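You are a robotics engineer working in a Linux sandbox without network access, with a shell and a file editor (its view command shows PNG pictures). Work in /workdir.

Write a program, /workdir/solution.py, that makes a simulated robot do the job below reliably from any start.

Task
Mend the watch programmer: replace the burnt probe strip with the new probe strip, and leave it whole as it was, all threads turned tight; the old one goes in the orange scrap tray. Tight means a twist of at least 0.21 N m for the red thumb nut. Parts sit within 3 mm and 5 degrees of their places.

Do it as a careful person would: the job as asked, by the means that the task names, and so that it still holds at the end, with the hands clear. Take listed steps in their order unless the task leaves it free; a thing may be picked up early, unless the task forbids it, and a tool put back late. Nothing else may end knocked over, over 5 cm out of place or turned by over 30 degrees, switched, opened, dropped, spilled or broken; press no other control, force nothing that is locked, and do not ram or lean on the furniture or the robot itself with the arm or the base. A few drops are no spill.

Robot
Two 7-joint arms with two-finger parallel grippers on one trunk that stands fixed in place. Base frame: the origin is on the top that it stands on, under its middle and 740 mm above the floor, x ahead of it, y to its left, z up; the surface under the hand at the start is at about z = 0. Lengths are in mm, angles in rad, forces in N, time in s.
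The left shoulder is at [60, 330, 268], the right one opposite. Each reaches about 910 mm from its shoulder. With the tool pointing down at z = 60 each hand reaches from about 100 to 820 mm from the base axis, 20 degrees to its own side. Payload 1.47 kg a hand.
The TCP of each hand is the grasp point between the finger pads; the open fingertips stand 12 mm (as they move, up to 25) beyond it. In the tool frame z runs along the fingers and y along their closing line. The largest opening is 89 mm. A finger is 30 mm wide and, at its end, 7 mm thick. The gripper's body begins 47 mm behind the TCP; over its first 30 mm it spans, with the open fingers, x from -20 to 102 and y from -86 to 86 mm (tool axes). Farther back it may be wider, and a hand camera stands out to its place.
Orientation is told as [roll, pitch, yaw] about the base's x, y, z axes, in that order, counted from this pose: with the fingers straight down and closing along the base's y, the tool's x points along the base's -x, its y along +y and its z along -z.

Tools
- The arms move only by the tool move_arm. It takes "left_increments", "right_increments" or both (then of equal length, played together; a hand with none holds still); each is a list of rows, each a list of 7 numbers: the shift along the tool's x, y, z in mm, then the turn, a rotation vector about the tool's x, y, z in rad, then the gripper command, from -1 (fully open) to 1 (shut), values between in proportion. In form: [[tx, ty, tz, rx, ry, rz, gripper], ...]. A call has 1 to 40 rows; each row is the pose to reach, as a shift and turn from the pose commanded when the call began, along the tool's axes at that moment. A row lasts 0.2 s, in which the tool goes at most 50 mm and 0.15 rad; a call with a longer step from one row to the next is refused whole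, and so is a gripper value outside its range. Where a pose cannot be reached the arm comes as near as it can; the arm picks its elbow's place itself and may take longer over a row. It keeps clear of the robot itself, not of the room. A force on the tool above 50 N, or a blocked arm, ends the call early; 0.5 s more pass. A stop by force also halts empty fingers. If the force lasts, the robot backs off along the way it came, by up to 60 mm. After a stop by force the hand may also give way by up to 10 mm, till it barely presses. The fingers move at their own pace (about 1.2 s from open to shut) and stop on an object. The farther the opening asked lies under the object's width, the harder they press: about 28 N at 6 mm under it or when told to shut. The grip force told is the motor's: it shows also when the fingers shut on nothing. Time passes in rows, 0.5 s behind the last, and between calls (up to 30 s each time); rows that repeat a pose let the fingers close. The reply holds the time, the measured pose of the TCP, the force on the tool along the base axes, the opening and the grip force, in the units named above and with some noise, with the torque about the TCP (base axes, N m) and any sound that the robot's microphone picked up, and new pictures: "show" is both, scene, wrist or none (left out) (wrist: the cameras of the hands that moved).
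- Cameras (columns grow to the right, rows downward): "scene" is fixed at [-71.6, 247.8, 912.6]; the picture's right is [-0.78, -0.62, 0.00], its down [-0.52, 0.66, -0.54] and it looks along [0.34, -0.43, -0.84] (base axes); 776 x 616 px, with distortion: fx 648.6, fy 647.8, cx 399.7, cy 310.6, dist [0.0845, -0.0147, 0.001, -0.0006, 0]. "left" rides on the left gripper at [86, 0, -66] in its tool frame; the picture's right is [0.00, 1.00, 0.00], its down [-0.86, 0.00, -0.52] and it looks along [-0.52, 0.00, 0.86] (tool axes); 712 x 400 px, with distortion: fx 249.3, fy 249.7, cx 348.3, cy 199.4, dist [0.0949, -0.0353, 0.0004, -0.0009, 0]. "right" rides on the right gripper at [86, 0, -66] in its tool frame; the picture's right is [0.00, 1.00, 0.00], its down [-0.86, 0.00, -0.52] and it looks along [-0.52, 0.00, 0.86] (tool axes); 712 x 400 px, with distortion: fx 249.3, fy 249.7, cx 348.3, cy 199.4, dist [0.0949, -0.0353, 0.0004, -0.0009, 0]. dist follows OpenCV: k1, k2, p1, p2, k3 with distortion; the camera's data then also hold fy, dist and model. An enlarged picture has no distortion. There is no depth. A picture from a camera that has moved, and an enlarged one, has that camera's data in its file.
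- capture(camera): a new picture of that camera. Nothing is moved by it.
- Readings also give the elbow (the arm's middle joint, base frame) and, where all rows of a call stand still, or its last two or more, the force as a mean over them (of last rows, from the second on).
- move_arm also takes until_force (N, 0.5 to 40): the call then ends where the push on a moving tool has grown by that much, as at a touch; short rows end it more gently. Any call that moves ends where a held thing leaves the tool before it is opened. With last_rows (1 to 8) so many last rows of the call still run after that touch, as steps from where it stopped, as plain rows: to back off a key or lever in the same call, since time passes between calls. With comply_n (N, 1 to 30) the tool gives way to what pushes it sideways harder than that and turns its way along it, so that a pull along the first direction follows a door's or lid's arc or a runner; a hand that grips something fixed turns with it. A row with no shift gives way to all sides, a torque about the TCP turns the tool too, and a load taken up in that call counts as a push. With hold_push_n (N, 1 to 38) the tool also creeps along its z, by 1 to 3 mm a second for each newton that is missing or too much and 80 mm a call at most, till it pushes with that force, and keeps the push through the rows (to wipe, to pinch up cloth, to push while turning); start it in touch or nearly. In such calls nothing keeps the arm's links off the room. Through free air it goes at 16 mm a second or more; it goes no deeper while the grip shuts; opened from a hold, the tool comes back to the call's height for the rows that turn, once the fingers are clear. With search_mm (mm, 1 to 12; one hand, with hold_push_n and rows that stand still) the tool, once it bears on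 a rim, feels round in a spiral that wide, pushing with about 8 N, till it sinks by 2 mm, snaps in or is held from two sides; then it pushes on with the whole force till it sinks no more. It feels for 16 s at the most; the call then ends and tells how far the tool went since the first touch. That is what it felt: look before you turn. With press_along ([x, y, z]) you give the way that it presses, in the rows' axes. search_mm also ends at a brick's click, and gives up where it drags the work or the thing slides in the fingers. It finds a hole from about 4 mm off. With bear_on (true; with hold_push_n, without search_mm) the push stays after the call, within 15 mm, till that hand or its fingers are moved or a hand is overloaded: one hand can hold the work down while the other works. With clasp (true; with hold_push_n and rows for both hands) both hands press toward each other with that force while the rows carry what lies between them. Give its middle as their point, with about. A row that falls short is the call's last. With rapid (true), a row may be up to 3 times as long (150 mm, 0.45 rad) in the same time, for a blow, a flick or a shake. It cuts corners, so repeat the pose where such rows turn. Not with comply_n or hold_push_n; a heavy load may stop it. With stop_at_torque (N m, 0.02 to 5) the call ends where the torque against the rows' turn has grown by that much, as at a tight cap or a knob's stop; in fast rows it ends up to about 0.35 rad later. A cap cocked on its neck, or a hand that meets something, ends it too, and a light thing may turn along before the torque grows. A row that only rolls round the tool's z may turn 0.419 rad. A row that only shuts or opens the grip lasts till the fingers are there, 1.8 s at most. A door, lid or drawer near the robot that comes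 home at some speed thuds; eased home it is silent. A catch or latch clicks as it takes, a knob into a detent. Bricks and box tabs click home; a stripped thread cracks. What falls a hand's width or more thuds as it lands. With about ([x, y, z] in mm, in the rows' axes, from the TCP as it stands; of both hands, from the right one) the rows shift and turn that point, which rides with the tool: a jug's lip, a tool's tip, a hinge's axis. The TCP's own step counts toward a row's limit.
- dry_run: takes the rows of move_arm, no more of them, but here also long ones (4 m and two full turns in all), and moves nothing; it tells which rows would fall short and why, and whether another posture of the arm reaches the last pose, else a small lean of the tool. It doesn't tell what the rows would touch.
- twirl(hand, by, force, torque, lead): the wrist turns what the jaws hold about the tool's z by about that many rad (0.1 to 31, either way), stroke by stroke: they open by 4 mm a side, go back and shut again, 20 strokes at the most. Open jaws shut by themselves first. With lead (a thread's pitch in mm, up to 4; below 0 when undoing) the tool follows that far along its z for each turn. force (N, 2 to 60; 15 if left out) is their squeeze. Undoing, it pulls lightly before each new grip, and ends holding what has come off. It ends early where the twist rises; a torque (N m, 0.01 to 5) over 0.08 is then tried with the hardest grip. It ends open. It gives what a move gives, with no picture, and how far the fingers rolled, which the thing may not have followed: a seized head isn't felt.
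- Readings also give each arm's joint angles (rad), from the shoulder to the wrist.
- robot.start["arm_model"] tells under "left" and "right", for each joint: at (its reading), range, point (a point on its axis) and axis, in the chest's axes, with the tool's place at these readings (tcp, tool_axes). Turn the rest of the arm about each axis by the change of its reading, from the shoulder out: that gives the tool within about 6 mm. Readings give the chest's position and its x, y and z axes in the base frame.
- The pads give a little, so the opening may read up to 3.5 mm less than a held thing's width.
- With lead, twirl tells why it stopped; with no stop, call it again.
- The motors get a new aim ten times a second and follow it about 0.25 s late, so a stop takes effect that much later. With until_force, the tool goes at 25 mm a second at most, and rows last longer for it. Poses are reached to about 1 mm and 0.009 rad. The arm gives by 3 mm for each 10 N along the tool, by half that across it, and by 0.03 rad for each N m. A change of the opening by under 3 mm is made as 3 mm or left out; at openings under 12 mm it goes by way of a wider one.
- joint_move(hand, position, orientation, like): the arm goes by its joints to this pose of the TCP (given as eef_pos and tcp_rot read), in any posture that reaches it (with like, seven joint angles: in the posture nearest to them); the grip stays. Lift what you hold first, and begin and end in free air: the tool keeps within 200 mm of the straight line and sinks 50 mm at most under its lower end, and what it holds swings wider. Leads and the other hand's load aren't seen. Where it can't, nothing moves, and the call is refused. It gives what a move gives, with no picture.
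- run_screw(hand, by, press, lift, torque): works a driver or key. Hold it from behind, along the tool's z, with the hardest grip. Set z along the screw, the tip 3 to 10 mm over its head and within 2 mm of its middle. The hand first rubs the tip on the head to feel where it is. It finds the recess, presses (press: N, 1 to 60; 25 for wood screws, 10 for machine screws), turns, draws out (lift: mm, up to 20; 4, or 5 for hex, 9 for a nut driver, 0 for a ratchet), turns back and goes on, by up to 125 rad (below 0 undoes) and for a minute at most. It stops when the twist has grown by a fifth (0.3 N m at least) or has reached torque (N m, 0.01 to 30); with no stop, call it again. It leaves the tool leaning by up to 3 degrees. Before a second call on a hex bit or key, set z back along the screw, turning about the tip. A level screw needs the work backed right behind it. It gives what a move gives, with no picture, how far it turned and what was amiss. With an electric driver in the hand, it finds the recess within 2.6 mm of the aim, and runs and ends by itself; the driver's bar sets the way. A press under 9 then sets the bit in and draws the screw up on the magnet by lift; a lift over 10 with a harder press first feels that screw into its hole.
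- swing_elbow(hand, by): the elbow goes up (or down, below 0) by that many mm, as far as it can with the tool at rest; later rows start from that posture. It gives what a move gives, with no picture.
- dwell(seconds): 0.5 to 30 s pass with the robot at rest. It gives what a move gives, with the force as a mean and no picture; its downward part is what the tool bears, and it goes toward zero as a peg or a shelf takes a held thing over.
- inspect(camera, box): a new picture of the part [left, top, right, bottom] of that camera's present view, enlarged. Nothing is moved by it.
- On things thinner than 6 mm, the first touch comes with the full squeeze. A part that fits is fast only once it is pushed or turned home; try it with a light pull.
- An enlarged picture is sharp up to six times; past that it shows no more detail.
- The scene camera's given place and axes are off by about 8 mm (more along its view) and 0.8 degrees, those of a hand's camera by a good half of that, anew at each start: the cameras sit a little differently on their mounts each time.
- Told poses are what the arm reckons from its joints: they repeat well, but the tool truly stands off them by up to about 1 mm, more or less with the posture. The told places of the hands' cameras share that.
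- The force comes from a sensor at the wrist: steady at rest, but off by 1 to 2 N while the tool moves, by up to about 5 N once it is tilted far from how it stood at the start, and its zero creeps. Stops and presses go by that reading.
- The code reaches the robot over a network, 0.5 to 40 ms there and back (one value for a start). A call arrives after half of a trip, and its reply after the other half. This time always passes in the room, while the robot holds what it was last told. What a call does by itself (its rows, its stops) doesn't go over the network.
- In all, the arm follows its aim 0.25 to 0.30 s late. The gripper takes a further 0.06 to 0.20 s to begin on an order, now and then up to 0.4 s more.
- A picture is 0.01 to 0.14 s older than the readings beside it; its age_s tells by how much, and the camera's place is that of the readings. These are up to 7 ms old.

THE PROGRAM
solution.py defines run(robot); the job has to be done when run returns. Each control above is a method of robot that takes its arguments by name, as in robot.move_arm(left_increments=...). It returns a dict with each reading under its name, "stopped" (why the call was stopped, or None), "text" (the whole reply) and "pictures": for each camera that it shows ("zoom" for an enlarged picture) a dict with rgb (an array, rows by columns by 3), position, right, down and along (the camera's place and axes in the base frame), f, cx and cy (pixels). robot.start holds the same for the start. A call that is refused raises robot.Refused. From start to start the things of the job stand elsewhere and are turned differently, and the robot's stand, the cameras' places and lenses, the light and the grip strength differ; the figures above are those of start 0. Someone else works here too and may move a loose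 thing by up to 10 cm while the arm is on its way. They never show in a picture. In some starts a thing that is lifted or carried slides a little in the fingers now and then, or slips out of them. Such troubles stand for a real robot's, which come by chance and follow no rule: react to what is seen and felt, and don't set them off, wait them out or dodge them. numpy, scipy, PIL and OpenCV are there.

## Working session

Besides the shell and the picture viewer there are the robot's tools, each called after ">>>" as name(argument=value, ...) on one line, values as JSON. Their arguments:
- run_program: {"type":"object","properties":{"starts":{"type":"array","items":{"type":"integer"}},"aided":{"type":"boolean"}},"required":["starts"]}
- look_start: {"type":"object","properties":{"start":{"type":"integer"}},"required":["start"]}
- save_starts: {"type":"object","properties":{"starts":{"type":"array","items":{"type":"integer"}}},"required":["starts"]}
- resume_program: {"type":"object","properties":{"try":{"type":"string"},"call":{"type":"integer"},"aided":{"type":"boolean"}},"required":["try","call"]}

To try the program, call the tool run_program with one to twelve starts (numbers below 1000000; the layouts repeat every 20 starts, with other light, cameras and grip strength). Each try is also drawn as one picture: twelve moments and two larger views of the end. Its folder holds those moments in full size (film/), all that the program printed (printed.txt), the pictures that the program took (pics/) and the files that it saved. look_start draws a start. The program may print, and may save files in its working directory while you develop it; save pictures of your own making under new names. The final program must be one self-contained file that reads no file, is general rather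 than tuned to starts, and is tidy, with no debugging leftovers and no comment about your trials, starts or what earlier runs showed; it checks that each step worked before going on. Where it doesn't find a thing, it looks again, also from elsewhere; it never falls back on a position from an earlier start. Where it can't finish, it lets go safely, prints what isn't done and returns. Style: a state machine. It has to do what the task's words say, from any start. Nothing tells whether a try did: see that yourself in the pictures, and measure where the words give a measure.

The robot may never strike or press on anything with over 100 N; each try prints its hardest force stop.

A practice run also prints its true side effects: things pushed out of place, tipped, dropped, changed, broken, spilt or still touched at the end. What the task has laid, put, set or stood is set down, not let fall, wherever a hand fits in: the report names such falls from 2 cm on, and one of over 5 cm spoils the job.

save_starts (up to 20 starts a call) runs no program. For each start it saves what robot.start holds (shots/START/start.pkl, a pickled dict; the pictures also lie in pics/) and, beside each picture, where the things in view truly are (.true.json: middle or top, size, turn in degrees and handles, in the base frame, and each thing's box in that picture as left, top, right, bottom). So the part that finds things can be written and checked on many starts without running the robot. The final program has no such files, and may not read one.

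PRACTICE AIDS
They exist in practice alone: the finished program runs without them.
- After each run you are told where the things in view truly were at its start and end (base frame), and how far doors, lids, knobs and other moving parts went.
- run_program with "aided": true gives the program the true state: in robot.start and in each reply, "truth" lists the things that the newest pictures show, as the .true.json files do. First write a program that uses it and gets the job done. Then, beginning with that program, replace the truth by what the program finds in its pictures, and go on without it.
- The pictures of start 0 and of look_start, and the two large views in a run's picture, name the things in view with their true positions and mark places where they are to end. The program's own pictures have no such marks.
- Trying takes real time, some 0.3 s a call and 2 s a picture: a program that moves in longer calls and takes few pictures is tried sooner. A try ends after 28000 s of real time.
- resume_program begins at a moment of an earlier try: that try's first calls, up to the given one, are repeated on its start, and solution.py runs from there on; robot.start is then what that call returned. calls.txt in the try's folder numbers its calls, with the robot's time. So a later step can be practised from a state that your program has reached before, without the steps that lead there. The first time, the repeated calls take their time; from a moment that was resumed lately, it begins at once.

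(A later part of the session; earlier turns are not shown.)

```bash
cd /workdir && sed -n 300,348p src/70_job.py; cat src/00_header.py src/10_frames.py src/20_edges.py
```

```text
    def plan(self):
        """Choose the arm, the grip and the goal. Where no arm reaches both ends, the part goes by the table."""
        grips = [(arm, held, cost + 0.3 * (arm is not self.arm), self.pose_for(arm) @ inverse(held))
                 for arm in self.arms for held, cost in self.grips(arm) if np.isfinite(cost)]
        grips.sort(key=lambda grip: grip[2])
        target = self.steps[0].place
        if (target is not Place.TABLE and self.choose(grips, target)) or self.choose(grips[:3], Place.TABLE):
            return State.SIGHT
        raise Setback(f"no hand can take the {self.part.name} to its place")

    # ------------------------------------------------------------ seeing the part

    def hover(self, tool):
        """Where the hand looks from at a part that it grips with this pose."""
        return raised(tool, 50 if self.part.kind is NUT else 95)

    def look_twice(self):
        """The hand's view from where it is, and one from a step aside, which gives depth."""
        arm = self.arm
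        views = [arm.look()]
        aside = self.easiest([arm.aim @ shift(*step) for step in ((0, 60, -10), (0, -60, -10), (-50, 0, -10))])
        if aside is not None:
            arm.glide(aside, rest=1)
            views.append(arm.look())
        return views

    def locate(self, views, guess, reach=0):
        """The part near the guess in a hand's views, or within reach of it by its colour; None if it isn't there.

        One view can't tell how high the part lies, so it is taken to lie as high as the guess.
        """
        kind, room, guesses, depth = self.part.kind, self.room, [guess], len(views) > 1
        if reach:
            score, spot = kind.blot.find(views, Chart.around(guess, reach + kind.size[0] / 2),
                                         blinds=room.blinds(self.part, Place.TRAY))
            if score > 0.3:
                guesses.append(levelled(facing_like(spot, guess), TRAY_FLOOR * (room.place_under(spot) is Place.TRAY)))
        fits = []
        for each in guesses:
            if self.on_stud(each):
                spans, freedom = (1.5, 1.5, 3 * depth, 0, 0, 0), (0.7, 0.7, 3 * depth, 0, 0, 0.1)
            elif room.place_under(each) is Place.SEAT:
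                spans = (3, 3, 4.5 * depth, 0, 0.035 * depth, 0.012)
                freedom = (2, 2, 3 * depth, 0.02 * depth, 0.02 * depth, 0.02)
            else:
                spans, freedom = (6, 6, 0, 0, 0, 0.06 * (kind is not NUT)), (3, 3, 0, 0, 0, 0.1)
            fits.append(fit(kind, each, views, spans, freedom))
        pose, share = max(fits, key=lambda pair: pair[1])
"""Mend the watch programmer: swap the burnt probe strip for the new one and build it up again.

Lengths are in mm, angles in rad, forces in N. Poses are 4 x 4 matrices in the base frame. A thing's own
frame lies in the middle of its foot, with x along its length.
"""

import enum
import itertools
from dataclasses import dataclass

import cv2
import numpy as np
from scipy import ndimage
from scipy.spatial.transform import Rotation

PIXEL_MIDDLE = 0.5
MOUNT_DOUBT = np.array([6, 6, 10, 0.01, 0.01, 0.01])
WIDE_OPEN = 89.0


class Setback(Exception):
    """A step that did not go as it should."""


class Slipped(Setback):
    """The held thing has left the fingers."""


class OutOfReach(Setback):
    """The arm falls short of a pose."""


# ---------------------------------------------------------------- frames

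UP = np.array([0.0, 0.0, 1.0])
TOOL_AT_ZERO = np.diag([-1.0, 1.0, -1.0])


def wrap(angle):
    return (angle + np.pi) % (2 * np.pi) - np.pi


def turn(rotvec):
    return Rotation.from_rotvec(np.array(rotvec, float)).as_matrix()


def rotvec(matrix):
    return Rotation.from_matrix(matrix).as_rotvec()


def frame(position=(0, 0, 0), axes=None):
    pose = np.eye(4)
    pose[:3, 3] = position
    if axes is not None:
        pose[:3, :3] = axes
    return pose


def shift(x=0.0, y=0.0, z=0.0):
    return frame((x, y, z))


def spin(x=0.0, y=0.0, z=0.0):
    return frame(axes=turn((x, y, z)))


def flat(x, y, z, yaw):
    return frame((x, y, z), turn((0, 0, yaw)))


def nudge(six):
    """The pose of a shift and a rotation vector."""
    return frame(six[:3], turn(six[3:]))


def inverse(pose):
    return frame(-pose[:3, :3].T @ pose[:3, 3], pose[:3, :3].T)


def apply(pose, points):
    return np.asarray(points, float) @ pose[:3, :3].T + pose[:3, 3]


def heading(pose):
    return np.arctan2(pose[1, 0], pose[0, 0])


def at_height(pose, z):
    return frame((pose[0, 3], pose[1, 3], z), pose[:3, :3])


def raised(pose, by):
    return shift(z=by) @ pose


def levelled(pose, z):
    return flat(*pose[:2, 3], z, heading(pose))


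def facing_like(pose, other):
    """The pose, turned end for end if that brings its heading nearer to the other's."""
    return pose @ spin(z=np.pi * (abs(wrap(heading(pose) - heading(other))) > np.pi / 2))


def tilt(pose):
    return float(np.arccos(np.clip(pose[2, 2], -1, 1)))


def apart(a, b):
    """Level distance between two poses or points."""
    a, b = (np.asarray(p, float) for p in (a, b))
    a, b = (p[:2, 3] if p.ndim == 2 else p[:2] for p in (a, b))
    return float(np.linalg.norm(a - b))


def downward(x, y, z, azimuth):
    """A tool pose with the fingers down and the camera on the side of the azimuth."""
    return flat(x, y, z, azimuth) @ spin(x=np.pi)


def corners(low, high):
    return np.array(list(itertools.product(*zip(low, high))), float)


# ---------------------------------------------------------------- pictures and edge fitting

class Camera:
    """What is learnt about a camera: its error on the mount, in its own axes, and how it sees the table."""

    def __init__(self):
        self.error = np.zeros(6)
        self.table = None


class View:
    """A picture, with the pose that it was taken from and the boxes that block its sight."""

    def __init__(self, picture, camera, blinds=()):
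        self.rgb = np.asarray(picture["rgb"], np.float32)
        self.smooth = cv2.GaussianBlur(self.rgb, (0, 0), 0.8)
        self.size = np.array(self.rgb.shape[1::-1])
        axes = np.column_stack([picture[key] for key in ("right", "down", "along")])
        self.told = frame(picture["position"], turn(rotvec(axes)))
        self.focal = np.array([picture["f"], picture.get("fy", picture["f"])])
        self.centre = np.array([picture["cx"], picture["cy"]]) - PIXEL_MIDDLE
        self.lens = np.array(picture.get("dist", np.zeros(5)), float)
        self.camera = camera
        self.blinds = list(blinds)

    @property
    def pose(self):
        return self.told @ nudge(self.camera.error)

    def pixels(self, local):
        """Pixels of points in the camera's axes; far off the picture for what it can't see."""
        depth = np.maximum(local[..., 2], 1e-3)
        x, y = local[..., 0] / depth, local[..., 1] / depth
        k1, k2, p1, p2, k3 = self.lens
        r2 = x * x + y * y
        bend = 1 + r2 * (k1 + r2 * (k2 + r2 * k3))
        bent = np.stack([x * bend + 2 * p1 * x * y + p2 * (r2 + 2 * x * x),
                         y * bend + 2 * p2 * x * y + p1 * (r2 + 2 * y * y)], -1)
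        return np.where((r2 < 2.9)[..., None], bent * self.focal + self.centre, -1e4)

    def project(self, points):
        return self.pixels(apply(inverse(self.pose), points))

    def on_level(self, pixels, z):
        """Where the rays of these pixels meet the level z."""
        matrix = np.array([[self.focal[0], 0, self.centre[0]], [0, self.focal[1], self.centre[1]], [0, 0, 1]])
        plain = cv2.undistortPoints(np.asarray(pixels, float).reshape(-1, 1, 2), matrix, self.lens)[:, 0]
        pose = self.pose
        rays = np.column_stack([plain, np.ones(len(plain))]) @ pose[:3, :3].T
        return pose[:3, 3] + rays * (z - pose[2, 3]) / np.minimum(rays[:, 2:], -1e-3)

    def sees(self, points, blinds=(), margin=2):
        """Which points lie in the picture with no blind (pose, low, high) in front of them."""
        pixels = self.project(points)
        clear = np.all((pixels >= margin) & (pixels < self.size - 1 - margin), -1)
        for pose, low, high in self.blinds + list(blinds):
            back = inverse(pose)
            eye = apply(back, self.pose[:3, 3])
            rays = apply(back, points) - eye
            rays[np.abs(rays) < 1e-9] = 1e-9
            near, far = (np.array(low) - eye) / rays, (np.array(high) - eye) / rays
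            enter, leave = np.minimum(near, far).max(-1), np.maximum(near, far).min(-1)
            clear &= ~((enter < leave) & (enter < 1) & (leave > 0))
        return clear

    def sample(self, image, pixels):
        return cv2.remap(image, pixels.astype(np.float32), None, cv2.INTER_LINEAR, borderMode=cv2.BORDER_REPLICATE)


class Shape:
    """A thing's visible edges, as points with a tangent and the normals of the faces that show them."""

    def __init__(self):
        self.edges = np.zeros((0, 4, 3))
        self.solids = []

    def line(self, start, end, face, other=None, spacing=4.0):
        start, end = np.array(start, float), np.array(end, float)
        length = np.linalg.norm(end - start)
        count = int(np.clip(length / spacing, 5, 40))
        rows = [(start + (end - start) * t, (end - start) / length, face, face if other is None else other)
                for t in (np.arange(count) + 1.0) / (count + 1)]
        self.edges = np.concatenate([self.edges, np.array(rows, float)])
        return self

    def loop(self, points, face=UP):
        """A closed, smooth outline of a flat face."""
        tangents = np.roll(points, -1, 0) - np.roll(points, 1, 0)
        tangents /= np.linalg.norm(tangents, axis=1)[:, None]
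        faces = np.tile(face, (len(points), 1))
        self.edges = np.concatenate([self.edges, np.stack([points, tangents, faces, faces], 1)])
        return self

    def circle(self, x, y, z, radius, count=12, face=UP):
        angles = np.arange(count) * 2 * np.pi / count
        return self.loop(np.column_stack([x + radius * np.cos(angles), y + radius * np.sin(angles),
                                          np.full(count, z)]), face)

    def solid(self, low, high):
        self.solids.append((np.array(low) + 0.3, np.array(high) - 0.3))
        return self

    def block(self, length, width, foot, top, foot_edges=True):
        ring = np.array([(-1, -1, 0), (1, -1, 0), (1, 1, 0), (-1, 1, 0)]) * (length / 2, width / 2, 0)
        for start, end in zip(ring, np.roll(ring, -1, 0)):
            outward = (start + end) / np.linalg.norm(start + end)
            self.line(start + top * UP, end + top * UP, UP, outward)
            if foot_edges:
                self.line(start + foot * UP, end + foot * UP, outward, spacing=12.0)
        return self.solid((-length / 2, -width / 2, foot), (length / 2, width / 2, top))

    def add(self, other, x=0.0, z=0.0):
        edges = other.edges.copy()
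        edges[:, 0] += (x, 0, z)
        self.edges = np.concatenate([self.edges, edges])
        self.solids += [(low + (x, 0, z), high + (x, 0, z)) for low, high in other.solids]
        return self


class Scan:
    """How sharp the picture's steps are across each visible edge point, up to reach mm from it."""

    STEP = 0.5

    def __init__(self, view, shape, pose, reach):
        self.view = view
        points = apply(pose, shape.edges[:, 0])
        tangents, faces, others = (shape.edges[:, k] @ pose[:3, :3].T for k in (1, 2, 3))
        sight = view.pose[:3, 3] - points
        distance = np.linalg.norm(sight, axis=1)
        facing = np.maximum((sight * faces).sum(1), (sight * others).sum(1)) / distance
        keep = (facing > 0.12) & view.sees(points, [(pose, *solid) for solid in shape.solids], margin=4)
        self.count = int(keep.sum())
        if not self.count:
            return
        self.local = shape.edges[keep, 0]
        self.lengthwise = np.abs(shape.edges[keep, 1, 0]) > 0.95
        self.origin = view.project(points[keep])
        along = view.project(points[keep] + 0.2 * tangents[keep]) - self.origin
        along /= np.linalg.norm(along, axis=1)[:, None] + 1e-9
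        self.across = along[:, ::-1] * (1, -1)
        self.scale = view.focal[0] / apply(inverse(view.pose), points[keep])[:, 2]
        self.half = int(min(reach * self.scale.max() + 3, 90) / self.STEP)
        self.offsets = np.arange(-self.half, self.half + 1) * self.STEP
        pixels = self.origin[:, None] + self.across[:, None] * self.offsets[:, None]
        colours = sum(view.sample(view.smooth, pixels + side * along[:, None]) for side in (-1.5, 0, 1.5)) / 3
        self.steps = np.linalg.norm(np.gradient(colours, self.STEP, axis=1), axis=2)

    def offset(self, pose, error):
        """How far across its edge each point lies, in pixels, with this pose and camera error."""
        local = apply(inverse(self.view.told @ nudge(error)) @ pose, self.local)
        return ((self.view.pixels(local) - self.origin) * self.across).sum(1)

    def slopes(self, pose, of_camera=False):
        error = self.view.camera.error
        tiny = np.diag([1e-2] * 3 + [1e-4] * 3)
        moved = [self.offset(pose, error + d) if of_camera else self.offset(pose @ nudge(d), error) for d in tiny]
        return (np.column_stack(moved) - self.offset(pose, error)[:, None]) / tiny.diagonal()

    def peaks(self):
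        inner = self.steps[:, 1:-1]
        tops = (inner >= self.steps[:, :-2]) & (inner > self.steps[:, 2:]) & (inner > 2.5)
        return np.pad(np.where(tops, inner / (inner + 8), 0), ((0, 0), (1, 1)))

    def match(self, tolerance):
        """The likeliest step near each point: its offset in pixels and a weight."""
        width = np.maximum(tolerance * self.scale, 0.8)[:, None]
        merit = self.peaks() * np.exp(-0.5 * (self.offsets / width) ** 2)
        rows, best = np.arange(self.count), np.clip(merit.argmax(1), 1, 2 * self.half - 1)
        before, top, after = (self.steps[rows, best + k] for k in (-1, 0, 1))
        finer = np.clip(0.5 * (before - after) / np.minimum(before - 2 * top + after, -1e-6), -1, 1)
        return self.offsets[best] + finer * self.STEP, merit[rows, best]


def vote(shape, pose, views, spans, pitch=1.5):
    """The pose, on a grid of spans about the given one, that lays most edges on steps of the pictures."""
    lever = np.abs(shape.edges[:, 0, :2]).max()
    units = [pitch] * 3 + [pitch / lever] * 3
    axes = [np.arange(-round(span / unit), round(span / unit) + 1) * unit for span, unit in zip(spans, units)]
    grid = np.stack(np.meshgrid(*axes, indexing="ij"), -1).reshape(-1, 6).astype(np.float32)
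    reach = max(spans[:3]) + lever * max(spans[3:]) + pitch
    votes = np.zeros(len(grid))
    for view in views:
        scan = Scan(view, shape, pose, reach)
        if not scan.count:
            continue
        blur = 0.6 * pitch * np.median(scan.scale) / scan.STEP
        lobe = -0.5 * (np.arange(-int(2 * blur) - 1, int(2 * blur) + 2) / blur) ** 2
        merit = np.exp(ndimage.grey_dilation(np.log(scan.peaks() + 1e-6), structure=lobe[None]))
        for row, slope in zip(merit, scan.slopes(pose).astype(np.float32)):
            votes += row[np.clip(np.rint(grid @ slope / scan.STEP).astype(int) + scan.half, 0, 2 * scan.half)]
    return pose @ nudge(grid[np.argmax(votes - 1e-3 * np.abs(grid / units).sum(1))])


def refine(shape, pose, views, freedom, tolerances=(1.5, 1.0, 0.6, 0.4), camera=None, seeds=None):
    """Fit the pose to the edges, and with a camera its error too. Gives the pose and the share that fits.

    freedom holds the pose's expected errors in its own axes; seeds, a pose for each view to start matching from.
    The edges along the thing make up only half of the share, as they also fit where it is shifted lengthwise.
    """
    doubt = np.r_[np.maximum(freedom, 1e-7), MOUNT_DOUBT if camera else np.full(6, 1e-7)]
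    change = np.r_[np.zeros(6), camera.error if camera else np.zeros(6)]
    share = 0.0
    for tolerance in tolerances:
        scans = [Scan(view, shape, seed, 3 * tolerance) for view, seed in zip(views, seeds or [pose] * len(views))]
        found = [(scan, *scan.match(tolerance)) for scan in scans if scan.count]
        if not found:
            return pose, 0.0
        for sweep in range(4):
            normal, pull, fits = np.diag(doubt ** -2.0), -change / doubt ** 2, []
            for scan, offsets, merit in found:
                miss = offsets - scan.offset(pose, scan.view.camera.error)
                slopes = np.hstack([scan.slopes(pose),
                                    scan.slopes(pose, True) if camera else np.zeros((scan.count, 6))])
                width = np.maximum(0.5 * tolerance * scan.scale, 0.4) * (30 if seeds and sweep == 0 else 1)
                weight = merit / (1 + (miss / width) ** 2) / np.maximum(0.5 * scan.scale, 1.0) ** 2
                normal += slopes.T @ (slopes * weight[:, None])
                pull += slopes.T @ (weight * miss)
                fits.append((merit > 0.05) & (np.abs(miss) < np.maximum(0.6 * scan.scale, 0.8)))
            step = np.linalg.solve(normal, pull)
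            change += step
            pose = pose @ nudge(step[:6])
            if camera:
                camera.error = change[6:].copy()
        fits, lengthwise = np.concatenate(fits), np.concatenate([scan.lengthwise for scan, _, _ in found])
        seeds, share = None, np.mean([fits[group].sum() / max(group.sum(), 8) for group in (lengthwise, ~lengthwise)])
    return pose, float(share)
```

```bash
cd /workdir && cat src/30_shapes.py src/40_colours.py src/45_parts.py
```

```text
# ---------------------------------------------------------------- what the things look like

STUD_X, STUD_TOP = 115.0, 100.0
NESTS_X = (-75.0, -25.0, 25.0, 75.0)
LEAFLET_WIDTH, LEAFLET_SLOPE, LEAFLET_LEAN = 420.0, 306.0, np.radians(60)


def rounded(length, width, radius, x, z):
    """Points on the corners of a rounded rectangle."""
    angles = np.concatenate([np.radians(np.linspace(1, 89, 5) + 90 * quarter) for quarter in range(4)])
    ring = np.column_stack([np.cos(angles), np.sin(angles)])
    ring = radius * ring + np.sign(ring) * (length / 2 - radius, width / 2 - radius)
    return np.column_stack([ring[:, 0] + x, ring[:, 1], np.full(len(ring), z)])


def base_shape():
    shape = Shape().block(277.6, 108, 0, 35, foot_edges=False)
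    for x in NESTS_X:
        shape.circle(x, -43.8, 35.6, 2.5, count=8)
    for end in (-1, 1):
        shape.circle(end * STUD_X, 0, 47, 9, count=16).circle(end * STUD_X, 0, STUD_TOP - 0.3, 2.95)
        shape.solid((end * STUD_X - 4, -4, 47), (end * STUD_X + 4, 4, STUD_TOP - 0.3))
        for side in (-1, 1):
            shape.line((end * 98.8, side * 5.6, 40), (end * 98.8, side * 18.7, 40), UP)
            shape.line((end * 85.7, side * 18.7, 40), (end * 98.8, side * 18.7, 40), UP)
    return shape


def strip_shape():
    shape = Shape().block(190, 30, 0, 11.6)
    for x in NESTS_X:
        shape.loop(rounded(13, 5, 1, x, 14.3)[[0, 4, 5, 9, 10, 14, 15, 19]])
    return shape


def module_shape():
    return Shape().loop(rounded(27.5, 33.2, 5, 0, 11)).solid((-15, -18, 0), (15, 18, 10))


def plate_shape():
    shape = Shape().block(256, 54, 0, 8).circle(-STUD_X, 0, 8, 4.8, count=16).circle(STUD_X, 0, 8, 4.8, count=16)
    for x in NESTS_X:
        shape.add(module_shape(), x, 8)
    return shape


def bar_shape():
    return Shape().block(255.6, 23.6, 6.8, 18).circle(-STUD_X, 0, 18, 5.25, count=16).circle(STUD_X, 0, 18, 5.25, count=16)


def nut_shape(lobes=True):
    shape = Shape().circle(0, 0, 19, 4.3, count=16)
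    if not lobes:
        return shape.solid((-14, -14, 7), (14, 14, 19))
    angles = np.arange(56) * 2 * np.pi / 56
    radii = 13.5 + 1.63 * np.cos(7 * angles)
    return shape.loop(np.column_stack([radii * np.cos(angles), radii * np.sin(angles), np.full(56, 19)]))


def tray_shape():
    shape = Shape().loop(rounded(259, 118, 25, 0, 33))
    for side in (-1, 1):
        shape.line((-105, side * 59, 33), (105, side * 59, 33), UP)
        shape.line((side * 129.5, -35, 33), (side * 129.5, 35, 33), UP)
    return shape


def leaflet_shape():
    face = spin(x=LEAFLET_LEAN)
    ring = apply(face, np.array([(-0.5, 0, 0), (0.5, 0, 0), (0.5, 1, 0), (-0.5, 1, 0)]) * (LEAFLET_WIDTH, LEAFLET_SLOPE, 0))
    shape = Shape()
    for start, end in zip(ring, np.roll(ring, -1, 0)):
        shape.line(start, end, face[:3, 2])
    return shape


def whole_shape():
    shape = base_shape().add(plate_shape(), z=47).add(bar_shape(), z=66)
    return shape.add(nut_shape(lobes=False), -STUD_X, 84).add(nut_shape(lobes=False), STUD_X, 84)


# ---------------------------------------------------------------- finding things by their colour

TABLE_BROWN = np.array([112.0, 93.0, 78.0], np.float32)


def ramp(value, low, high):
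    return np.clip((value - low) / (high - low), 0, 1)


def table_colour(view):
    """The commonest colour of the table in front of the robot."""
    points = np.stack(np.meshgrid(np.arange(100, 460, 8.0), np.arange(-420, 420, 8.0), [0.0]), -1).reshape(-1, 3)
    colours = view.sample(view.smooth, view.project(points[view.sees(points)])[None])[0]
    logs = np.log(colours[colours[:, 0] > colours[:, 2]] + 5)
    logs = logs[::len(logs) // 400 + 1]
    tones = np.column_stack([0.25 * logs[:, 1], logs[:, 0] - logs[:, 1], logs[:, 1] - logs[:, 2]])
    near = np.linalg.norm(tones[:, None] - tones, axis=2) < 0.07
    return np.exp(np.median(logs[near[near.sum(1).argmax()]], 0)) - 5


def balanced(view):
    """The picture's channels as if the table had its usual brown."""
    return np.moveaxis((view.smooth + 3) * (TABLE_BROWN + 3) / (view.camera.table + 3), 2, 0)


def red(view):
    r, g, b = balanced(view)
    return ramp((r - np.maximum(g, b)) / r, 0.25, 0.4) * ramp((g - b) / r, 0.2, 0.13) * ramp(r, 40, 70)


def orange(view):
    r, g, b = balanced(view)
    return ramp((r - b) / r, 0.42, 0.55) * ramp((g - b) / r, 0.12, 0.19) * ramp(r, 60, 100)


def green(view):
    r, g, b = balanced(view)
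    return ramp((g - np.maximum(r, b)) / g, 0.0, 0.12) * ramp(g, 20, 35)


def brown(view):
    r, g, b = np.log(balanced(view) / (TABLE_BROWN[:, None, None] + 3))
    return ramp(np.hypot(r - g, g - b), 0.11, 0.06) * ramp(np.abs(g + 0.1), 0.7, 0.5)


def pale(view):
    r, g, b = balanced(view)
    washed_out = ramp(view.smooth.min(2), 240, 250)
    return np.maximum(ramp(g, 105, 135) * ramp(b / r, 0.72, 0.8), washed_out)


def not_brown(view):
    return 1 - brown(view)


class Chart:
    """A level grid over a part of the table, which pictures are laid onto."""

    def __init__(self, low=(0, -720), high=(760, 620), cell=4.0):
        self.low, self.cell = np.array(low, float), cell
        self.points = np.stack(np.meshgrid(*(np.arange(a, b, cell) for a, b in zip(low, high)), [0.0],
                                           indexing="ij"), -1)[:, :, 0]

    @classmethod
    def around(cls, pose, reach, cell=3.0):
        return cls(pose[:2, 3] - reach, pose[:2, 3] + reach, cell)

    def paint(self, view, colour, level, blinds=()):
        """How much of the colour each cell has; NaN where the view doesn't see it."""
        points = self.points + level * UP
        amount = view.sample(colour(view).astype(np.float32), view.project(points))
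        return np.where(view.sees(points, blinds), amount, np.nan)

    def at(self, image, points):
        cells = np.rint((points[..., :2] - self.low) / self.cell).astype(int)
        inside = np.all((cells >= 0) & (cells < image.shape), -1)
        cells[~inside] = 0
        return image[cells[..., 0], cells[..., 1]] * inside

    def best(self, image, patches, rims, yaws):
        """The pose where the image is full in the patches and empty in the rims: boxes (x, y, length, width)."""
        reach = max(np.hypot(abs(x) + length / 2, abs(y) + width / 2) for x, y, length, width in rims)
        steps = np.arange(-int(reach / self.cell), int(reach / self.cell) + 1) * self.cell
        grid = np.stack(np.meshgrid(steps, steps, [0.0], indexing="ij"), -1)[:, :, 0]
        found = []
        for yaw in yaws:
            local = apply(spin(z=-yaw), grid)
            inner, outer = (np.max([ramp(length / 2 - np.abs(local[..., 0] - x), -self.cell / 2, self.cell / 2)
                                    * ramp(width / 2 - np.abs(local[..., 1] - y), -self.cell / 2, self.cell / 2)
                                    for x, y, length, width in boxes], 0) for boxes in (patches, rims))
            outer = outer * (1 - inner)
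            scores = cv2.filter2D(image.astype(np.float32), -1, inner / inner.sum() - outer / outer.sum(),
                                  borderType=cv2.BORDER_REPLICATE)
            cell = np.unravel_index(scores.argmax(), scores.shape)
            found.append((float(scores[cell]), flat(*self.points[cell], yaw)))
        return max(found, key=lambda pair: pair[0])


@dataclass
class Blot:
    """A thing from afar: patches of one colour, each of this size, at these places along it."""

    colour: object
    top: float
    length: float
    width: float
    places: tuple = (0.0,)

    def find(self, views, chart, foot=0.0, blinds=()):
        """The best match in any of the views: a score up to 1, and the pose."""
        patches = [(x, 0, self.length, self.width) for x in self.places]
        rims = [(x, 0, self.length + 28, self.width + 28) for x in self.places]
        is_round = np.ptp(self.places) + self.length == self.width
        yaws = np.linspace(0, np.pi, 1 if is_round else 48, endpoint=False)
        images = [np.nan_to_num(chart.paint(view, self.colour, foot + self.top, blinds), nan=0.2) for view in views]
        score, pose = max((chart.best(image, patches, rims, yaws) for image in images), key=lambda pair: pair[0])
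        return score, at_height(pose, foot)


NUT_PAIR = Blot(red, 100, 26, 26, (-STUD_X, STUD_X))
TRAY_BLOT = Blot(orange, 28, 256, 116)


def find_leaflet(views, device):
    """The leaflet behind the device, first by its foot edge, then by its outline: a score and the pose."""
    chart = Chart.around(device @ shift(y=200), 520, cell=5.0)
    images = np.array([chart.paint(view, lambda v: pale(v) - brown(v), 0) for view in views])
    image = np.nansum(images, 0) / np.maximum(np.isfinite(images).sum(0), 1)
    image[apply(inverse(device), chart.points)[..., 1] < 0] = 0
    score, pose = chart.best(image / 2, [(0, 15, LEAFLET_WIDTH, 30)], [(0, 5, LEAFLET_WIDTH + 120, 50)],
                             heading(device) + np.linspace(-0.5, 0.5, 41))
    return score, vote(leaflet_shape(), pose, views, (16, 16, 0, 0, 0, 0.05), pitch=4)


# ---------------------------------------------------------------- the parts

@dataclass(eq=False)
class Kind:
    """What a kind of part looks like and how it is held."""

    shape: Shape
    blot: Blot
    size: tuple          # length, width, height
    grip_height: float   # of the TCP above its foot
    grip_places: tuple   # of the TCP along it, toward the camera; the best one first
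    symmetry: int        # how many ways round it fits
    entry: float         # how far above its seat it meets the studs or the brackets

    @property
    def opening(self):
        return self.size[1] + 22

    @property
    def squeeze(self):
        """The opening for a full grip; not narrower, so that empty fingers catch nothing else."""
        return self.size[1] - 8

    def is_between(self, opening):
        """Whether fingers that have shut to this opening have the part."""
        return -4 < opening - self.size[1] < 2.5

    @property
    def box(self):
        length, width, height = self.size
        return np.array([-length / 2, -width / 2, 0]), np.array([length / 2, width / 2, height])

    @property
    def underside(self):
        length, width, _ = self.size
        return np.array([(x, y, 0) for x in np.linspace(-length / 2, length / 2, int(length / 20) + 2)
                         for y in (-width / 2, 0, width / 2)])


NUT = Kind(nut_shape(), Blot(red, 16, 26, 26), (30, 30, 19), 28.0, (0,), 7, 16.0)
BAR = Kind(bar_shape(), Blot(not_brown, 14, 256, 26), (256, 24, 18), 30.0, (30, 45, 15), 2, 27.2)
PLATE = Kind(plate_shape(), Blot(not_brown, 8, 256, 54), (256, 54, 19), 22.5, (28, 15, 45), 1, 53.0)
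STRIP = Kind(strip_shape(), Blot(green, 10, 190, 30), (190, 30, 20), 26.0, (15, 30, 45, 60, 0, -20, -40, -60), 2, 5.0)


class Place(enum.Enum):
    SEAT = "on the programmer"
    TABLE = "on the table"
    TRAY = "in the scrap tray"


@dataclass(eq=False)
class Part:
    name: str
    kind: Kind
    seat: np.ndarray         # in the programmer's frame
    place: Place = None      # None while it is in none of them
    pose: np.ndarray = None
    twist: float = 0.0       # what a nut has been turned up to


@dataclass
class Step:
    part: Part
    place: Place
    twist: float = 0.0       # to turn a seated nut up to
    slack: float = 0.0       # the angle to turn it back by after that

    @property
    def done(self):
        return self.part.place is self.place and self.part.twist >= self.twist

    def __str__(self):
        return f"{self.part.name} " + (f"turned up to {self.twist} N m" if self.twist else self.place.value)


def fit(kind, guess, views, spans, freedom):
    """The pose of a part near the guess by its edges, and the share of them that fits."""
    phases = np.linspace(-1, 1, 6, endpoint=False) * np.pi / 7 if kind is NUT else [0]
    fits = [refine(kind.shape, vote(kind.shape, guess @ spin(z=phase), views, spans), views, freedom)
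            for phase in phases]
    return max(fits, key=lambda pair: pair[1])


def calibrate(views, guess, camera):
    """Find a camera's error from its views of the whole programmer. Gives that one's pose and the share that fits."""
    shape = whole_shape()
    seeds = []
    for view in views:
        rough = vote(shape, guess, [view], (27, 27, 21, 0, 0, 0.05), pitch=3)
        rough = vote(shape, rough, [view], (6, 6, 6, 0, 0, 0.025))
        seeds.append(refine(shape, rough, [view], (5, 5, 5, 0.015, 0.015, 0.02)))
    best = max(share for _, share in seeds)
    good = [k for k, (_, share) in enumerate(seeds) if share >= 0.85 * best]
    pose, _ = refine(shape, guess, [views[k] for k in good], (20, 20, 0, 0, 0, 0.05), (1, 1, 0.6), camera,
                     [seeds[k][0] for k in good])
    return refine(shape, pose, views, (3, 3, 0, 0, 0, 0.02), (1.5, 1, 0.6, 0.4, 0.4), camera)
```

```bash
cd /workdir && cat src/50_arm.py src/55_wrench.py src/60_planning.py
```

```text
# ---------------------------------------------------------------- arms

def line(start, end, step=45.0, angle=0.14):
    """Poses from start to end, evenly spaced."""
    way = inverse(start) @ end
    six = np.r_[way[:3, 3], rotvec(way[:3, :3])]
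    count = int(np.ceil(max(np.linalg.norm(six[:3]) / step, np.linalg.norm(six[3:]) / angle, 1e-6)))
    return [start @ nudge(six * (k + 1) / count) for k in range(count)]


def finger_length(opening):
    """How far the fingertips stand beyond the TCP."""
    return np.interp(opening, (30, 40, 55, 70, 89), (25, 24.2, 21.7, 18.5, 12))


class Arm:
    """One arm with its gripper and camera. pose is where it is, aim where it was told to be."""

    ROWS = 40
    GIVE = 0.35     # mm for each N along the tool

    def __init__(self, robot, side):
        model = robot.start["arm_model"][side]
        self.robot, self.side = robot, side
        self.base = np.add(model["point"][0], robot.start["chest position"])[:2]
        self.mirror = np.sign(model["axis"][0][2])
        self.camera = Camera()
        self.opening = WIDE_OPEN
        self.read(robot.start)
        self.aim = self.pose
        first = View(robot.start["pictures"][side], self.camera)
        self.mount = inverse(self.pose) @ first.told

    def read(self, reply):
        def reading(name):
            return np.array(reply[f"{self.side}_{name}"], float)

        self.pose = frame(reading("eef_pos"), Rotation.from_euler("xyz", reading("tcp_rot")).as_matrix() @ TOOL_AT_ZERO)
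        self.force = reading("mean force" if f"{self.side}_mean force" in reply else "wrist_force")
        self.torque = reading("ft_torque")
        self.width = float(reading("grip_width"))

    def bearing(self, poses):
        """The direction from the arm's base to these poses."""
        return np.arctan2(poses[..., 1, 3] - self.base[1], poses[..., 0, 3] - self.base[0])

    def roll(self, poses):
        """The turn of the last joint at these poses: zero with the camera facing away from the base."""
        return wrap(np.arctan2(poses[..., 1, 0], poses[..., 0, 0]) - self.bearing(poses))

    def rows(self, poses, openings):
        rows, last = [], np.zeros(3)
        for pose, opening in zip(poses, openings):
            way = inverse(self.aim) @ pose
            vector = rotvec(way[:3, :3])
            longer = vector * (1 - 2 * np.pi / max(np.linalg.norm(vector), 1e-9))
            last = min(vector, longer, key=lambda choice: np.linalg.norm(choice - last))
            rows.append(np.round([*way[:3, 3], *last, 1 - 2 * opening / WIDE_OPEN], 5).tolist())
        return {f"{self.side}_increments": rows}

    def follow(self, poses, openings=None, **stops):
        """Go through the poses, one a row. Tells whether one of the stops ended the move."""
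        openings = openings or [self.opening] * len(poses)
        for first in range(0, len(poses), self.ROWS):
            batch = slice(first, first + self.ROWS)
            reply = self.robot.move_arm(**self.rows(poses[batch], openings[batch]), **stops)
            self.read(reply)
            self.aim, self.opening = poses[batch][-1], openings[batch][-1]
            stopped, short = reply["stopped"], "out of reach" in reply["text"]
            if stopped or (short and np.abs(self.aim - self.pose).max() > 3):
                self.aim = self.pose
                if not stopped:
                    raise OutOfReach(f"the {self.side} arm falls short")
                if "left the tool" in stopped:
                    raise Slipped(f"it slipped out of the {self.side} hand")
                if not stops:
                    raise Setback(stopped)
                return True
        return False

    def glide(self, goal, step=45.0, rest=0, **stops):
        return self.follow(line(self.aim, goal, step) + [goal] * rest, **stops)

    def settle(self, goal):
        """Go to a pose in free air, and take out what the arm falls short of it."""
        self.glide(goal, step=20, rest=1)
        for _ in range(2):
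            miss = inverse(goal) @ self.pose
            if np.abs(miss[:2, 3]).max() < 0.35 and np.abs(rotvec(miss[:3, :3])).max() < 0.003:
                break
            self.aim = self.pose
            self.glide(goal, rest=1)

    def sink(self, level, step, force):
        """Go straight down to a level, past what only rubs, till something bears the tool up."""
        before = self.pose[2, 3]
        while before > level + 1 and self.glide(at_height(self.aim, level), step, until_force=force):
            if self.pose[2, 3] > before - 1:
                return
            before = self.pose[2, 3]

    def feel_in(self, push, reach):
        """Bear down and feel round in a spiral till the held thing sinks in."""
        if not self.follow([self.aim] * 3, hold_push_n=push, search_mm=reach):
            self.aim = raised(self.pose, -self.GIVE * push)

    def grip(self, opening):
        self.follow([self.aim], [opening])

    def jump(self, goal):
        """Go by the joints, into the posture with the elbow straight above the arm."""
        like = [self.mirror * self.bearing(goal), 0, 0, 2.0, 0, 1.2, -self.mirror * self.roll(goal)]
        orientation = Rotation.from_matrix(goal[:3, :3] @ TOOL_AT_ZERO).as_euler("xyz")
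        reply = self.robot.joint_move(hand=self.side, position=goal[:3, 3].tolist(),
                                      orientation=orientation.tolist(), like=[float(angle) for angle in like])
        self.read(reply)
        self.aim = self.pose if reply["stopped"] else goal
        if reply["stopped"]:
            raise Setback(reply["stopped"])

    def reaches(self, poses):
        return "fall short" not in self.robot.dry_run(**self.rows(poses, [self.opening] * len(poses)))["text"]

    def fingers(self):
        """The fingers as blinds for the hand's camera."""
        inner, tip = self.width / 2, finger_length(self.width) + 2
        boxes = [((-15, inner - 1, -60), (15, inner + 16, tip)), ((-13, inner + 10, -70), (13, inner + 32, tip - 42))]
        return [(pose, *box) for pose in (self.pose, self.pose @ spin(z=np.pi)) for box in boxes]

    def look(self):
        """A view from the hand's camera, with its place reckoned from the TCP's."""
        view = View(self.robot.capture(camera=self.side)["pictures"][self.side], self.camera, self.fingers())
        self.pose = frame(self.pose[:3, 3], view.told[:3, :3] @ self.mount[:3, :3].T)
        view.told = self.pose @ self.mount
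        return view


# ---------------------------------------------------------------- threads

LEAD = 1.25 / (2 * np.pi)    # mm for each rad
THREAD_LENGTH = 7.4          # from where a nut catches down to its seat
STROKE = 2 * np.pi * 4 / 7   # a whole number of the nut's lobes
UNDO, DO_UP = 1, -1
SEATED = 0.12                # N m


class Wrench:
    """A hand that has a thumb nut on its stud. Turns count anticlockwise from above."""

    def __init__(self, arm, nut, seat_height, middle):
        self.arm = arm
        self.axis = nut[:2, 3].copy()
        self.seat_height = seat_height
        self.rise = nut[2, 3] - seat_height
        self.middle = middle     # of the rolls that the strokes use

    def turn(self, angle, step=0.4, **stops):
        """Turn the nut along its thread. Tells whether one of the stops ended that."""
        arm, start = self.arm, self.arm.aim
        count = int(np.ceil(abs(angle) / step))
        spoke = start[:3, 3] - np.r_[self.axis, 0]
        stopped = arm.follow([frame(apply(flat(*self.axis, LEAD * part, part), spoke), start[:3, :3]) @ spin(z=-part)
                              for part in angle * np.arange(1, count + 1) / count], **stops)
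        self.rise += LEAD * (arm.roll(arm.aim) - arm.roll(start))
        self.axis += 0.05 * np.clip(arm.force[:2], -15, 15)
        return stopped

    def regrip(self, sense):
        """Let go, roll back to where a stroke in this sense begins, and take hold again."""
        arm = self.arm
        centred = downward(*self.axis, self.seat_height + self.rise + NUT.grip_height, heading(arm.aim))
        angle = self.middle - sense * STROKE / 2 - arm.roll(centred)
        rolls = [centred @ spin(z=-part) for part in np.linspace(0, angle, int(abs(angle) / 0.4) + 2)]
        poses = [arm.aim, *rolls, rolls[-1]]
        arm.follow(poses, [NUT.size[1] + 12] * (len(poses) - 1) + [NUT.squeeze])
        if not NUT.is_between(arm.width):
            raise Slipped("the nut is no longer between the fingers")

    def is_fast(self):
        """Pull lightly at the nut, to feel whether its thread holds it."""
        arm, rest, level = self.arm, self.arm.aim, self.arm.pose[2, 3]
        arm.follow([at_height(rest, level + 1.5)] + [at_height(rest, level + 3)] * 3)
        fast = arm.pose[2, 3] < level + 1.0
        arm.follow([rest])
        return fast

    def run_off(self):
        """Undo the nut till its thread no longer holds it."""
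        self.turn(UNDO * 0.4, step=0.1)
        self.turn(UNDO * (STROKE - 0.4))
        while self.rise < THREAD_LENGTH or self.is_fast():
            if self.rise > 2 * THREAD_LENGTH:
                raise Setback("the nut doesn't come off its thread")
            self.regrip(UNDO)
            self.turn(UNDO * STROKE)

    def catch(self):
        """With the nut resting on the start of the thread, press lightly and turn till it holds."""
        arm = self.arm
        for push in (4, 7, 10):
            self.rise = THREAD_LENGTH
            arm.follow([at_height(arm.aim, arm.pose[2, 3] - arm.GIVE * push)] * 2)
            if self.turn(DO_UP * STROKE, step=0.3, stop_at_torque=0.3):
                raise Setback("the nut binds on the start of its thread")
            if self.is_fast():
                return
            self.turn(UNDO * STROKE)
        raise Setback("the nut doesn't catch its thread")

    def run_on(self):
        """Run the nut down to just above its seat; any farther, a nut on its own would tip the bar up."""
        while self.rise > LEAD * STROKE + 0.2:
            self.regrip(DO_UP)
            self.turn(DO_UP * STROKE)

    def seat(self):
        """Run the nut down till it bears."""
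        for _ in range(5):
            if self.turn(DO_UP * STROKE, step=0.1, stop_at_torque=SEATED):
                return
            self.regrip(DO_UP)
        raise Setback("the nut doesn't come to bear")

    def tighten(self, twist):
        """Turn on in small steps till the wrist steadily reads this twist. Gives what it reads."""
        readings = [0.0, 0.0]
        self.regrip(DO_UP)
        for _ in range(int(STROKE / 0.05)):
            self.turn(DO_UP * 0.05)
            readings.append(self.arm.torque[2])
            if np.median(readings[-3:]) >= twist:
                break
        return float(np.median(readings[-3:]))


# ---------------------------------------------------------------- room to move in

CARRY_FLOOR = 45.0
MARGIN = 9.0


def hand_balls(opening):
    """The hand as balls (x, y, z, radius) in the tool's frame."""
    half, tip = opening / 2, finger_length(opening)
    one_side = [(-7, half + 4, tip - 6, 6), (7, half + 4, tip - 6, 6), (0, half + 9, tip - 26, 16),
                (0, half + 16, -30, 22), (0, half + 18, -66, 24), (0, 35, -100, 42)]
    middle = [(84, 0, -68, 24), (55, 0, -95, 28), (0, 0, -70, 24), (0, 0, -150, 52), (0, 0, -210, 70), (0, 0, -270, 90)]
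    return np.array(one_side + [(x, -y, z, r) for x, y, z, r in one_side] + middle, float)


def load_balls(kind, held):
    points = apply(held, kind.underside)
    return np.column_stack([points, np.zeros(len(points))])


def clearance(poses, balls, obstacles):
    """For each pose, the least gap between the balls and the obstacles (pose, low, high, rounding)."""
    centres = np.einsum("nij,mj->nmi", poses[:, :3, :3], balls[:, :3]) + poses[:, None, :3, 3]
    gaps = np.full(len(poses), np.inf)
    for pose, low, high, rounding in obstacles:
        local = apply(inverse(pose), centres)
        outside = np.linalg.norm(np.maximum(np.maximum(low - local, local - high), 0), axis=2)
        gaps = np.minimum(gaps, (outside - balls[:, 3]).min(1) - rounding)
    return gaps


def nearest_reach(z):
    """How near to its own base a hand gets with its fingers down."""
    return np.interp(z, (25, 60, 120), (185, 172, 155))


class Room:
    """What stands on the table, and which poses and ways are good for the arms."""

    def __init__(self, arms, parts):
        self.arms, self.parts = arms, parts
        self.device = self.tray = self.leaflet = None
        self.chart = Chart()
        self.bare = self.inland = None
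        self.spoilt = []     # arms, with poses that they fell short of
        self.taken = []      # boxes on the table where a part met something

    def place_under(self, pose):
        for place, centre, half in ((Place.SEAT, self.device, (139, 54)), (Place.TRAY, self.tray, (130, 60))):
            if np.all(np.abs((inverse(centre) @ pose)[:2, 3]) < half):
                return place
        return Place.TABLE

    def map_table(self, views):
        """Note how far each cell is from anything that isn't bare table, and from the table's outline."""
        bare = np.any([self.chart.paint(view, brown, 0) > 0.5 for view in views], 0)
        bare = ndimage.binary_opening(ndimage.binary_closing(bare, border_value=1), iterations=3)
        labels, _ = ndimage.label(bare)
        table = labels == np.bincount(labels[bare]).argmax()
        outline = cv2.fillConvexPoly(np.zeros(bare.shape, np.uint8),
                                     cv2.convexHull(cv2.findNonZero(table.astype(np.uint8))), 1)
        self.bare, self.inland = (ndimage.distance_transform_edt(mask) * self.chart.cell for mask in (table, outline))

    def fixtures(self):
        """The leaflet, the arms' columns and the camera stand."""
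        half = LEAFLET_WIDTH / 2 + 6
        boxes = [(self.leaflet @ spin(x=LEAFLET_LEAN), (-half, 0, -170), (half, LEAFLET_SLOPE + 10, 0), 5),
                 (frame(), (0, 0, 0), (0, 0, 700), 48), (frame(), (0, 0, 150), (0, 0, 200), 70)]
        for arm in self.arms:
            boxes += [(shift(*arm.base), (0, 0, 0), (0, 0, 300), 48), (shift(*arm.base), (0, 0, 270), (0, 0, 300), 85)]
        return boxes

    def things(self, but=None, at=None):
        """The low things, but for one part and for what makes up the place that the hand is at."""
        boxes = [(part.pose, *part.kind.box, 0) for part in self.parts
                 if part is not but and part.place is Place.TABLE]
        if at is not Place.SEAT:
            boxes += [(self.device, (-140, -55, 0), (140, 55, 35), 0), (self.device, (-160, -9, 0), (160, 9, 9), 0),
                      (self.device, (-131, -27, 0), (131, 27, 106), 0)]
        if at is not Place.TRAY:
            boxes.append((self.tray, (-130, -60, 0), (130, 60, 34), 0))
        return boxes

    def blinds(self, but=None, at=None):
        return [box[:3] for box in self.fixtures()[:1] + self.things(but, at)]

    def strain(self, arm, poses, opening, obstacles):
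        """How awkward each pose is for the arm; infinite where it is out of reach or the hand has no room."""
        places = poses[:, :2, 3]
        other = next(each for each in self.arms if each is not arm)
        reach, roll = np.linalg.norm(places - arm.base, axis=1), np.abs(arm.roll(poses))
        from_other, from_stand = np.linalg.norm(places - other.base, axis=1), np.linalg.norm(places, axis=1)
        gap = clearance(poses, hand_balls(opening), obstacles)
        cost = (4 * ramp(reach, 260, 150) ** 2 + 3 * ramp(reach, 480, 700) ** 2 + 2 * ramp(roll, 1.5, 2.7) ** 2
                + 3 * ramp(from_other, 250, 160) ** 2 + 3 * ramp(from_stand, 190, 110) ** 2 + 3 * ramp(gap, 25, 0) ** 2)
        for spoilt_arm, pose in self.spoilt:
            if spoilt_arm is arm:
                cost += 6 * ((np.linalg.norm(places - pose[:2, 3], axis=1) < 25) & (poses[:, :3, 0] @ pose[:3, 0] > 0.8))
        possible = ((reach > nearest_reach(poses[:, 2, 3])) & (reach < 700) & (roll < 2.7)
                    & (from_other > 160) & (from_stand > 110) & (gap > 1))
        return np.where(possible, cost, np.inf)

    def route(self, arm, start, goal, balls, but=None):
        """Waypoints from start to goal, as low as the things between allow; None if there is no way."""
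        obstacles = self.fixtures() + self.things(but)
        rolls = arm.roll(start), arm.roll(goal)
        count = int(max(apart(start, goal) / 25, abs(rolls[1] - rolls[0]) / 0.14)) + 2
        shares = np.linspace(0, 1, count)
        lowest = CARRY_FLOOR + (balls[:, 2] + balls[:, 3]).max()
        heights = np.arange(lowest, 420, 6.0)
        for bulge, delay in itertools.product((0, 50, 100), (1.0, 2.5, 0.4)):
            spokes = np.outer(1 - shares, start[:2, 3]) + np.outer(shares, goal[:2, 3]) - arm.base
            reach = np.linalg.norm(spokes, axis=1)
            outward = np.maximum(reach, np.interp(shares, (0, 0.3, 0.7, 1), (0, 220, 220, 0)))
            places = arm.base + spokes * ((outward + bulge * np.sin(np.pi * shares)) / reach)[:, None]
            azimuths = np.arctan2(spokes[:, 1], spokes[:, 0]) + rolls[0] + (rolls[1] - rolls[0]) * shares ** delay
            level = np.array([downward(*place, 0, azimuth) for place, azimuth in zip(places, azimuths)])
            free = np.array([clearance(raised(level, z), balls, obstacles) > MARGIN for z in heights])
            if free.any(0).all():
                need = ndimage.maximum_filter1d(heights[free.argmax(0)], 3)
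                rising = np.maximum.accumulate(np.maximum(need, min(start[2, 3], goal[2, 3])))
                falling = np.maximum.accumulate(np.maximum(need, min(start[2, 3], goal[2, 3]))[::-1])[::-1]
                slope = np.interp(shares, (0, 1), (start[2, 3], goal[2, 3]))
                profile = np.maximum(np.minimum(rising, falling), slope)
                return [raised(pose, z) for pose, z in zip(level, profile)] + [goal]
        return None

    def parking(self, arm, part, held):
        """Tool poses that set the part down on bare table with room round it, and what each costs."""
        places = self.chart.points[::4, ::4].reshape(-1, 3)
        places = places[(self.chart.at(self.bare, places) > 30) & (self.chart.at(self.inland, places) > 110)
                        & (np.linalg.norm(places - self.device[:3, 3], axis=1) < 480)]
        poses = np.concatenate([np.tile(downward(0, 0, part.kind.grip_height, heading(self.device) + azimuth),
                                        (len(places), 1, 1)) for azimuth in np.arange(8) * np.pi / 4])
        poses[:, :2, 3] = np.tile(places[:, :2], (8, 1))
        load = load_balls(part.kind, held)
        feet = np.einsum("nij,mj->nmi", poses[:, :3, :3], load[:, :3]) + poses[:, None, :3, 3]
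        poses = poses[self.chart.at(self.bare, feet).min(1) > 18]
        obstacles = self.fixtures() + self.things(part) + self.taken
        elbow_room = clearance(poses, load, obstacles)
        poses, elbow_room = poses[elbow_room > 26], elbow_room[elbow_room > 26]
        distance = np.linalg.norm(poses[:, :2, 3] - self.device[:2, 3], axis=1)
        behind = apply(inverse(self.leaflet), poses[:, :3, 3])[:, 1]
        cost = (self.strain(arm, poses, part.kind.opening, obstacles) + ramp(elbow_room, 55, 25) + distance / 300
                + 3 * ramp(behind, -60, 60))
        return poses, cost
```

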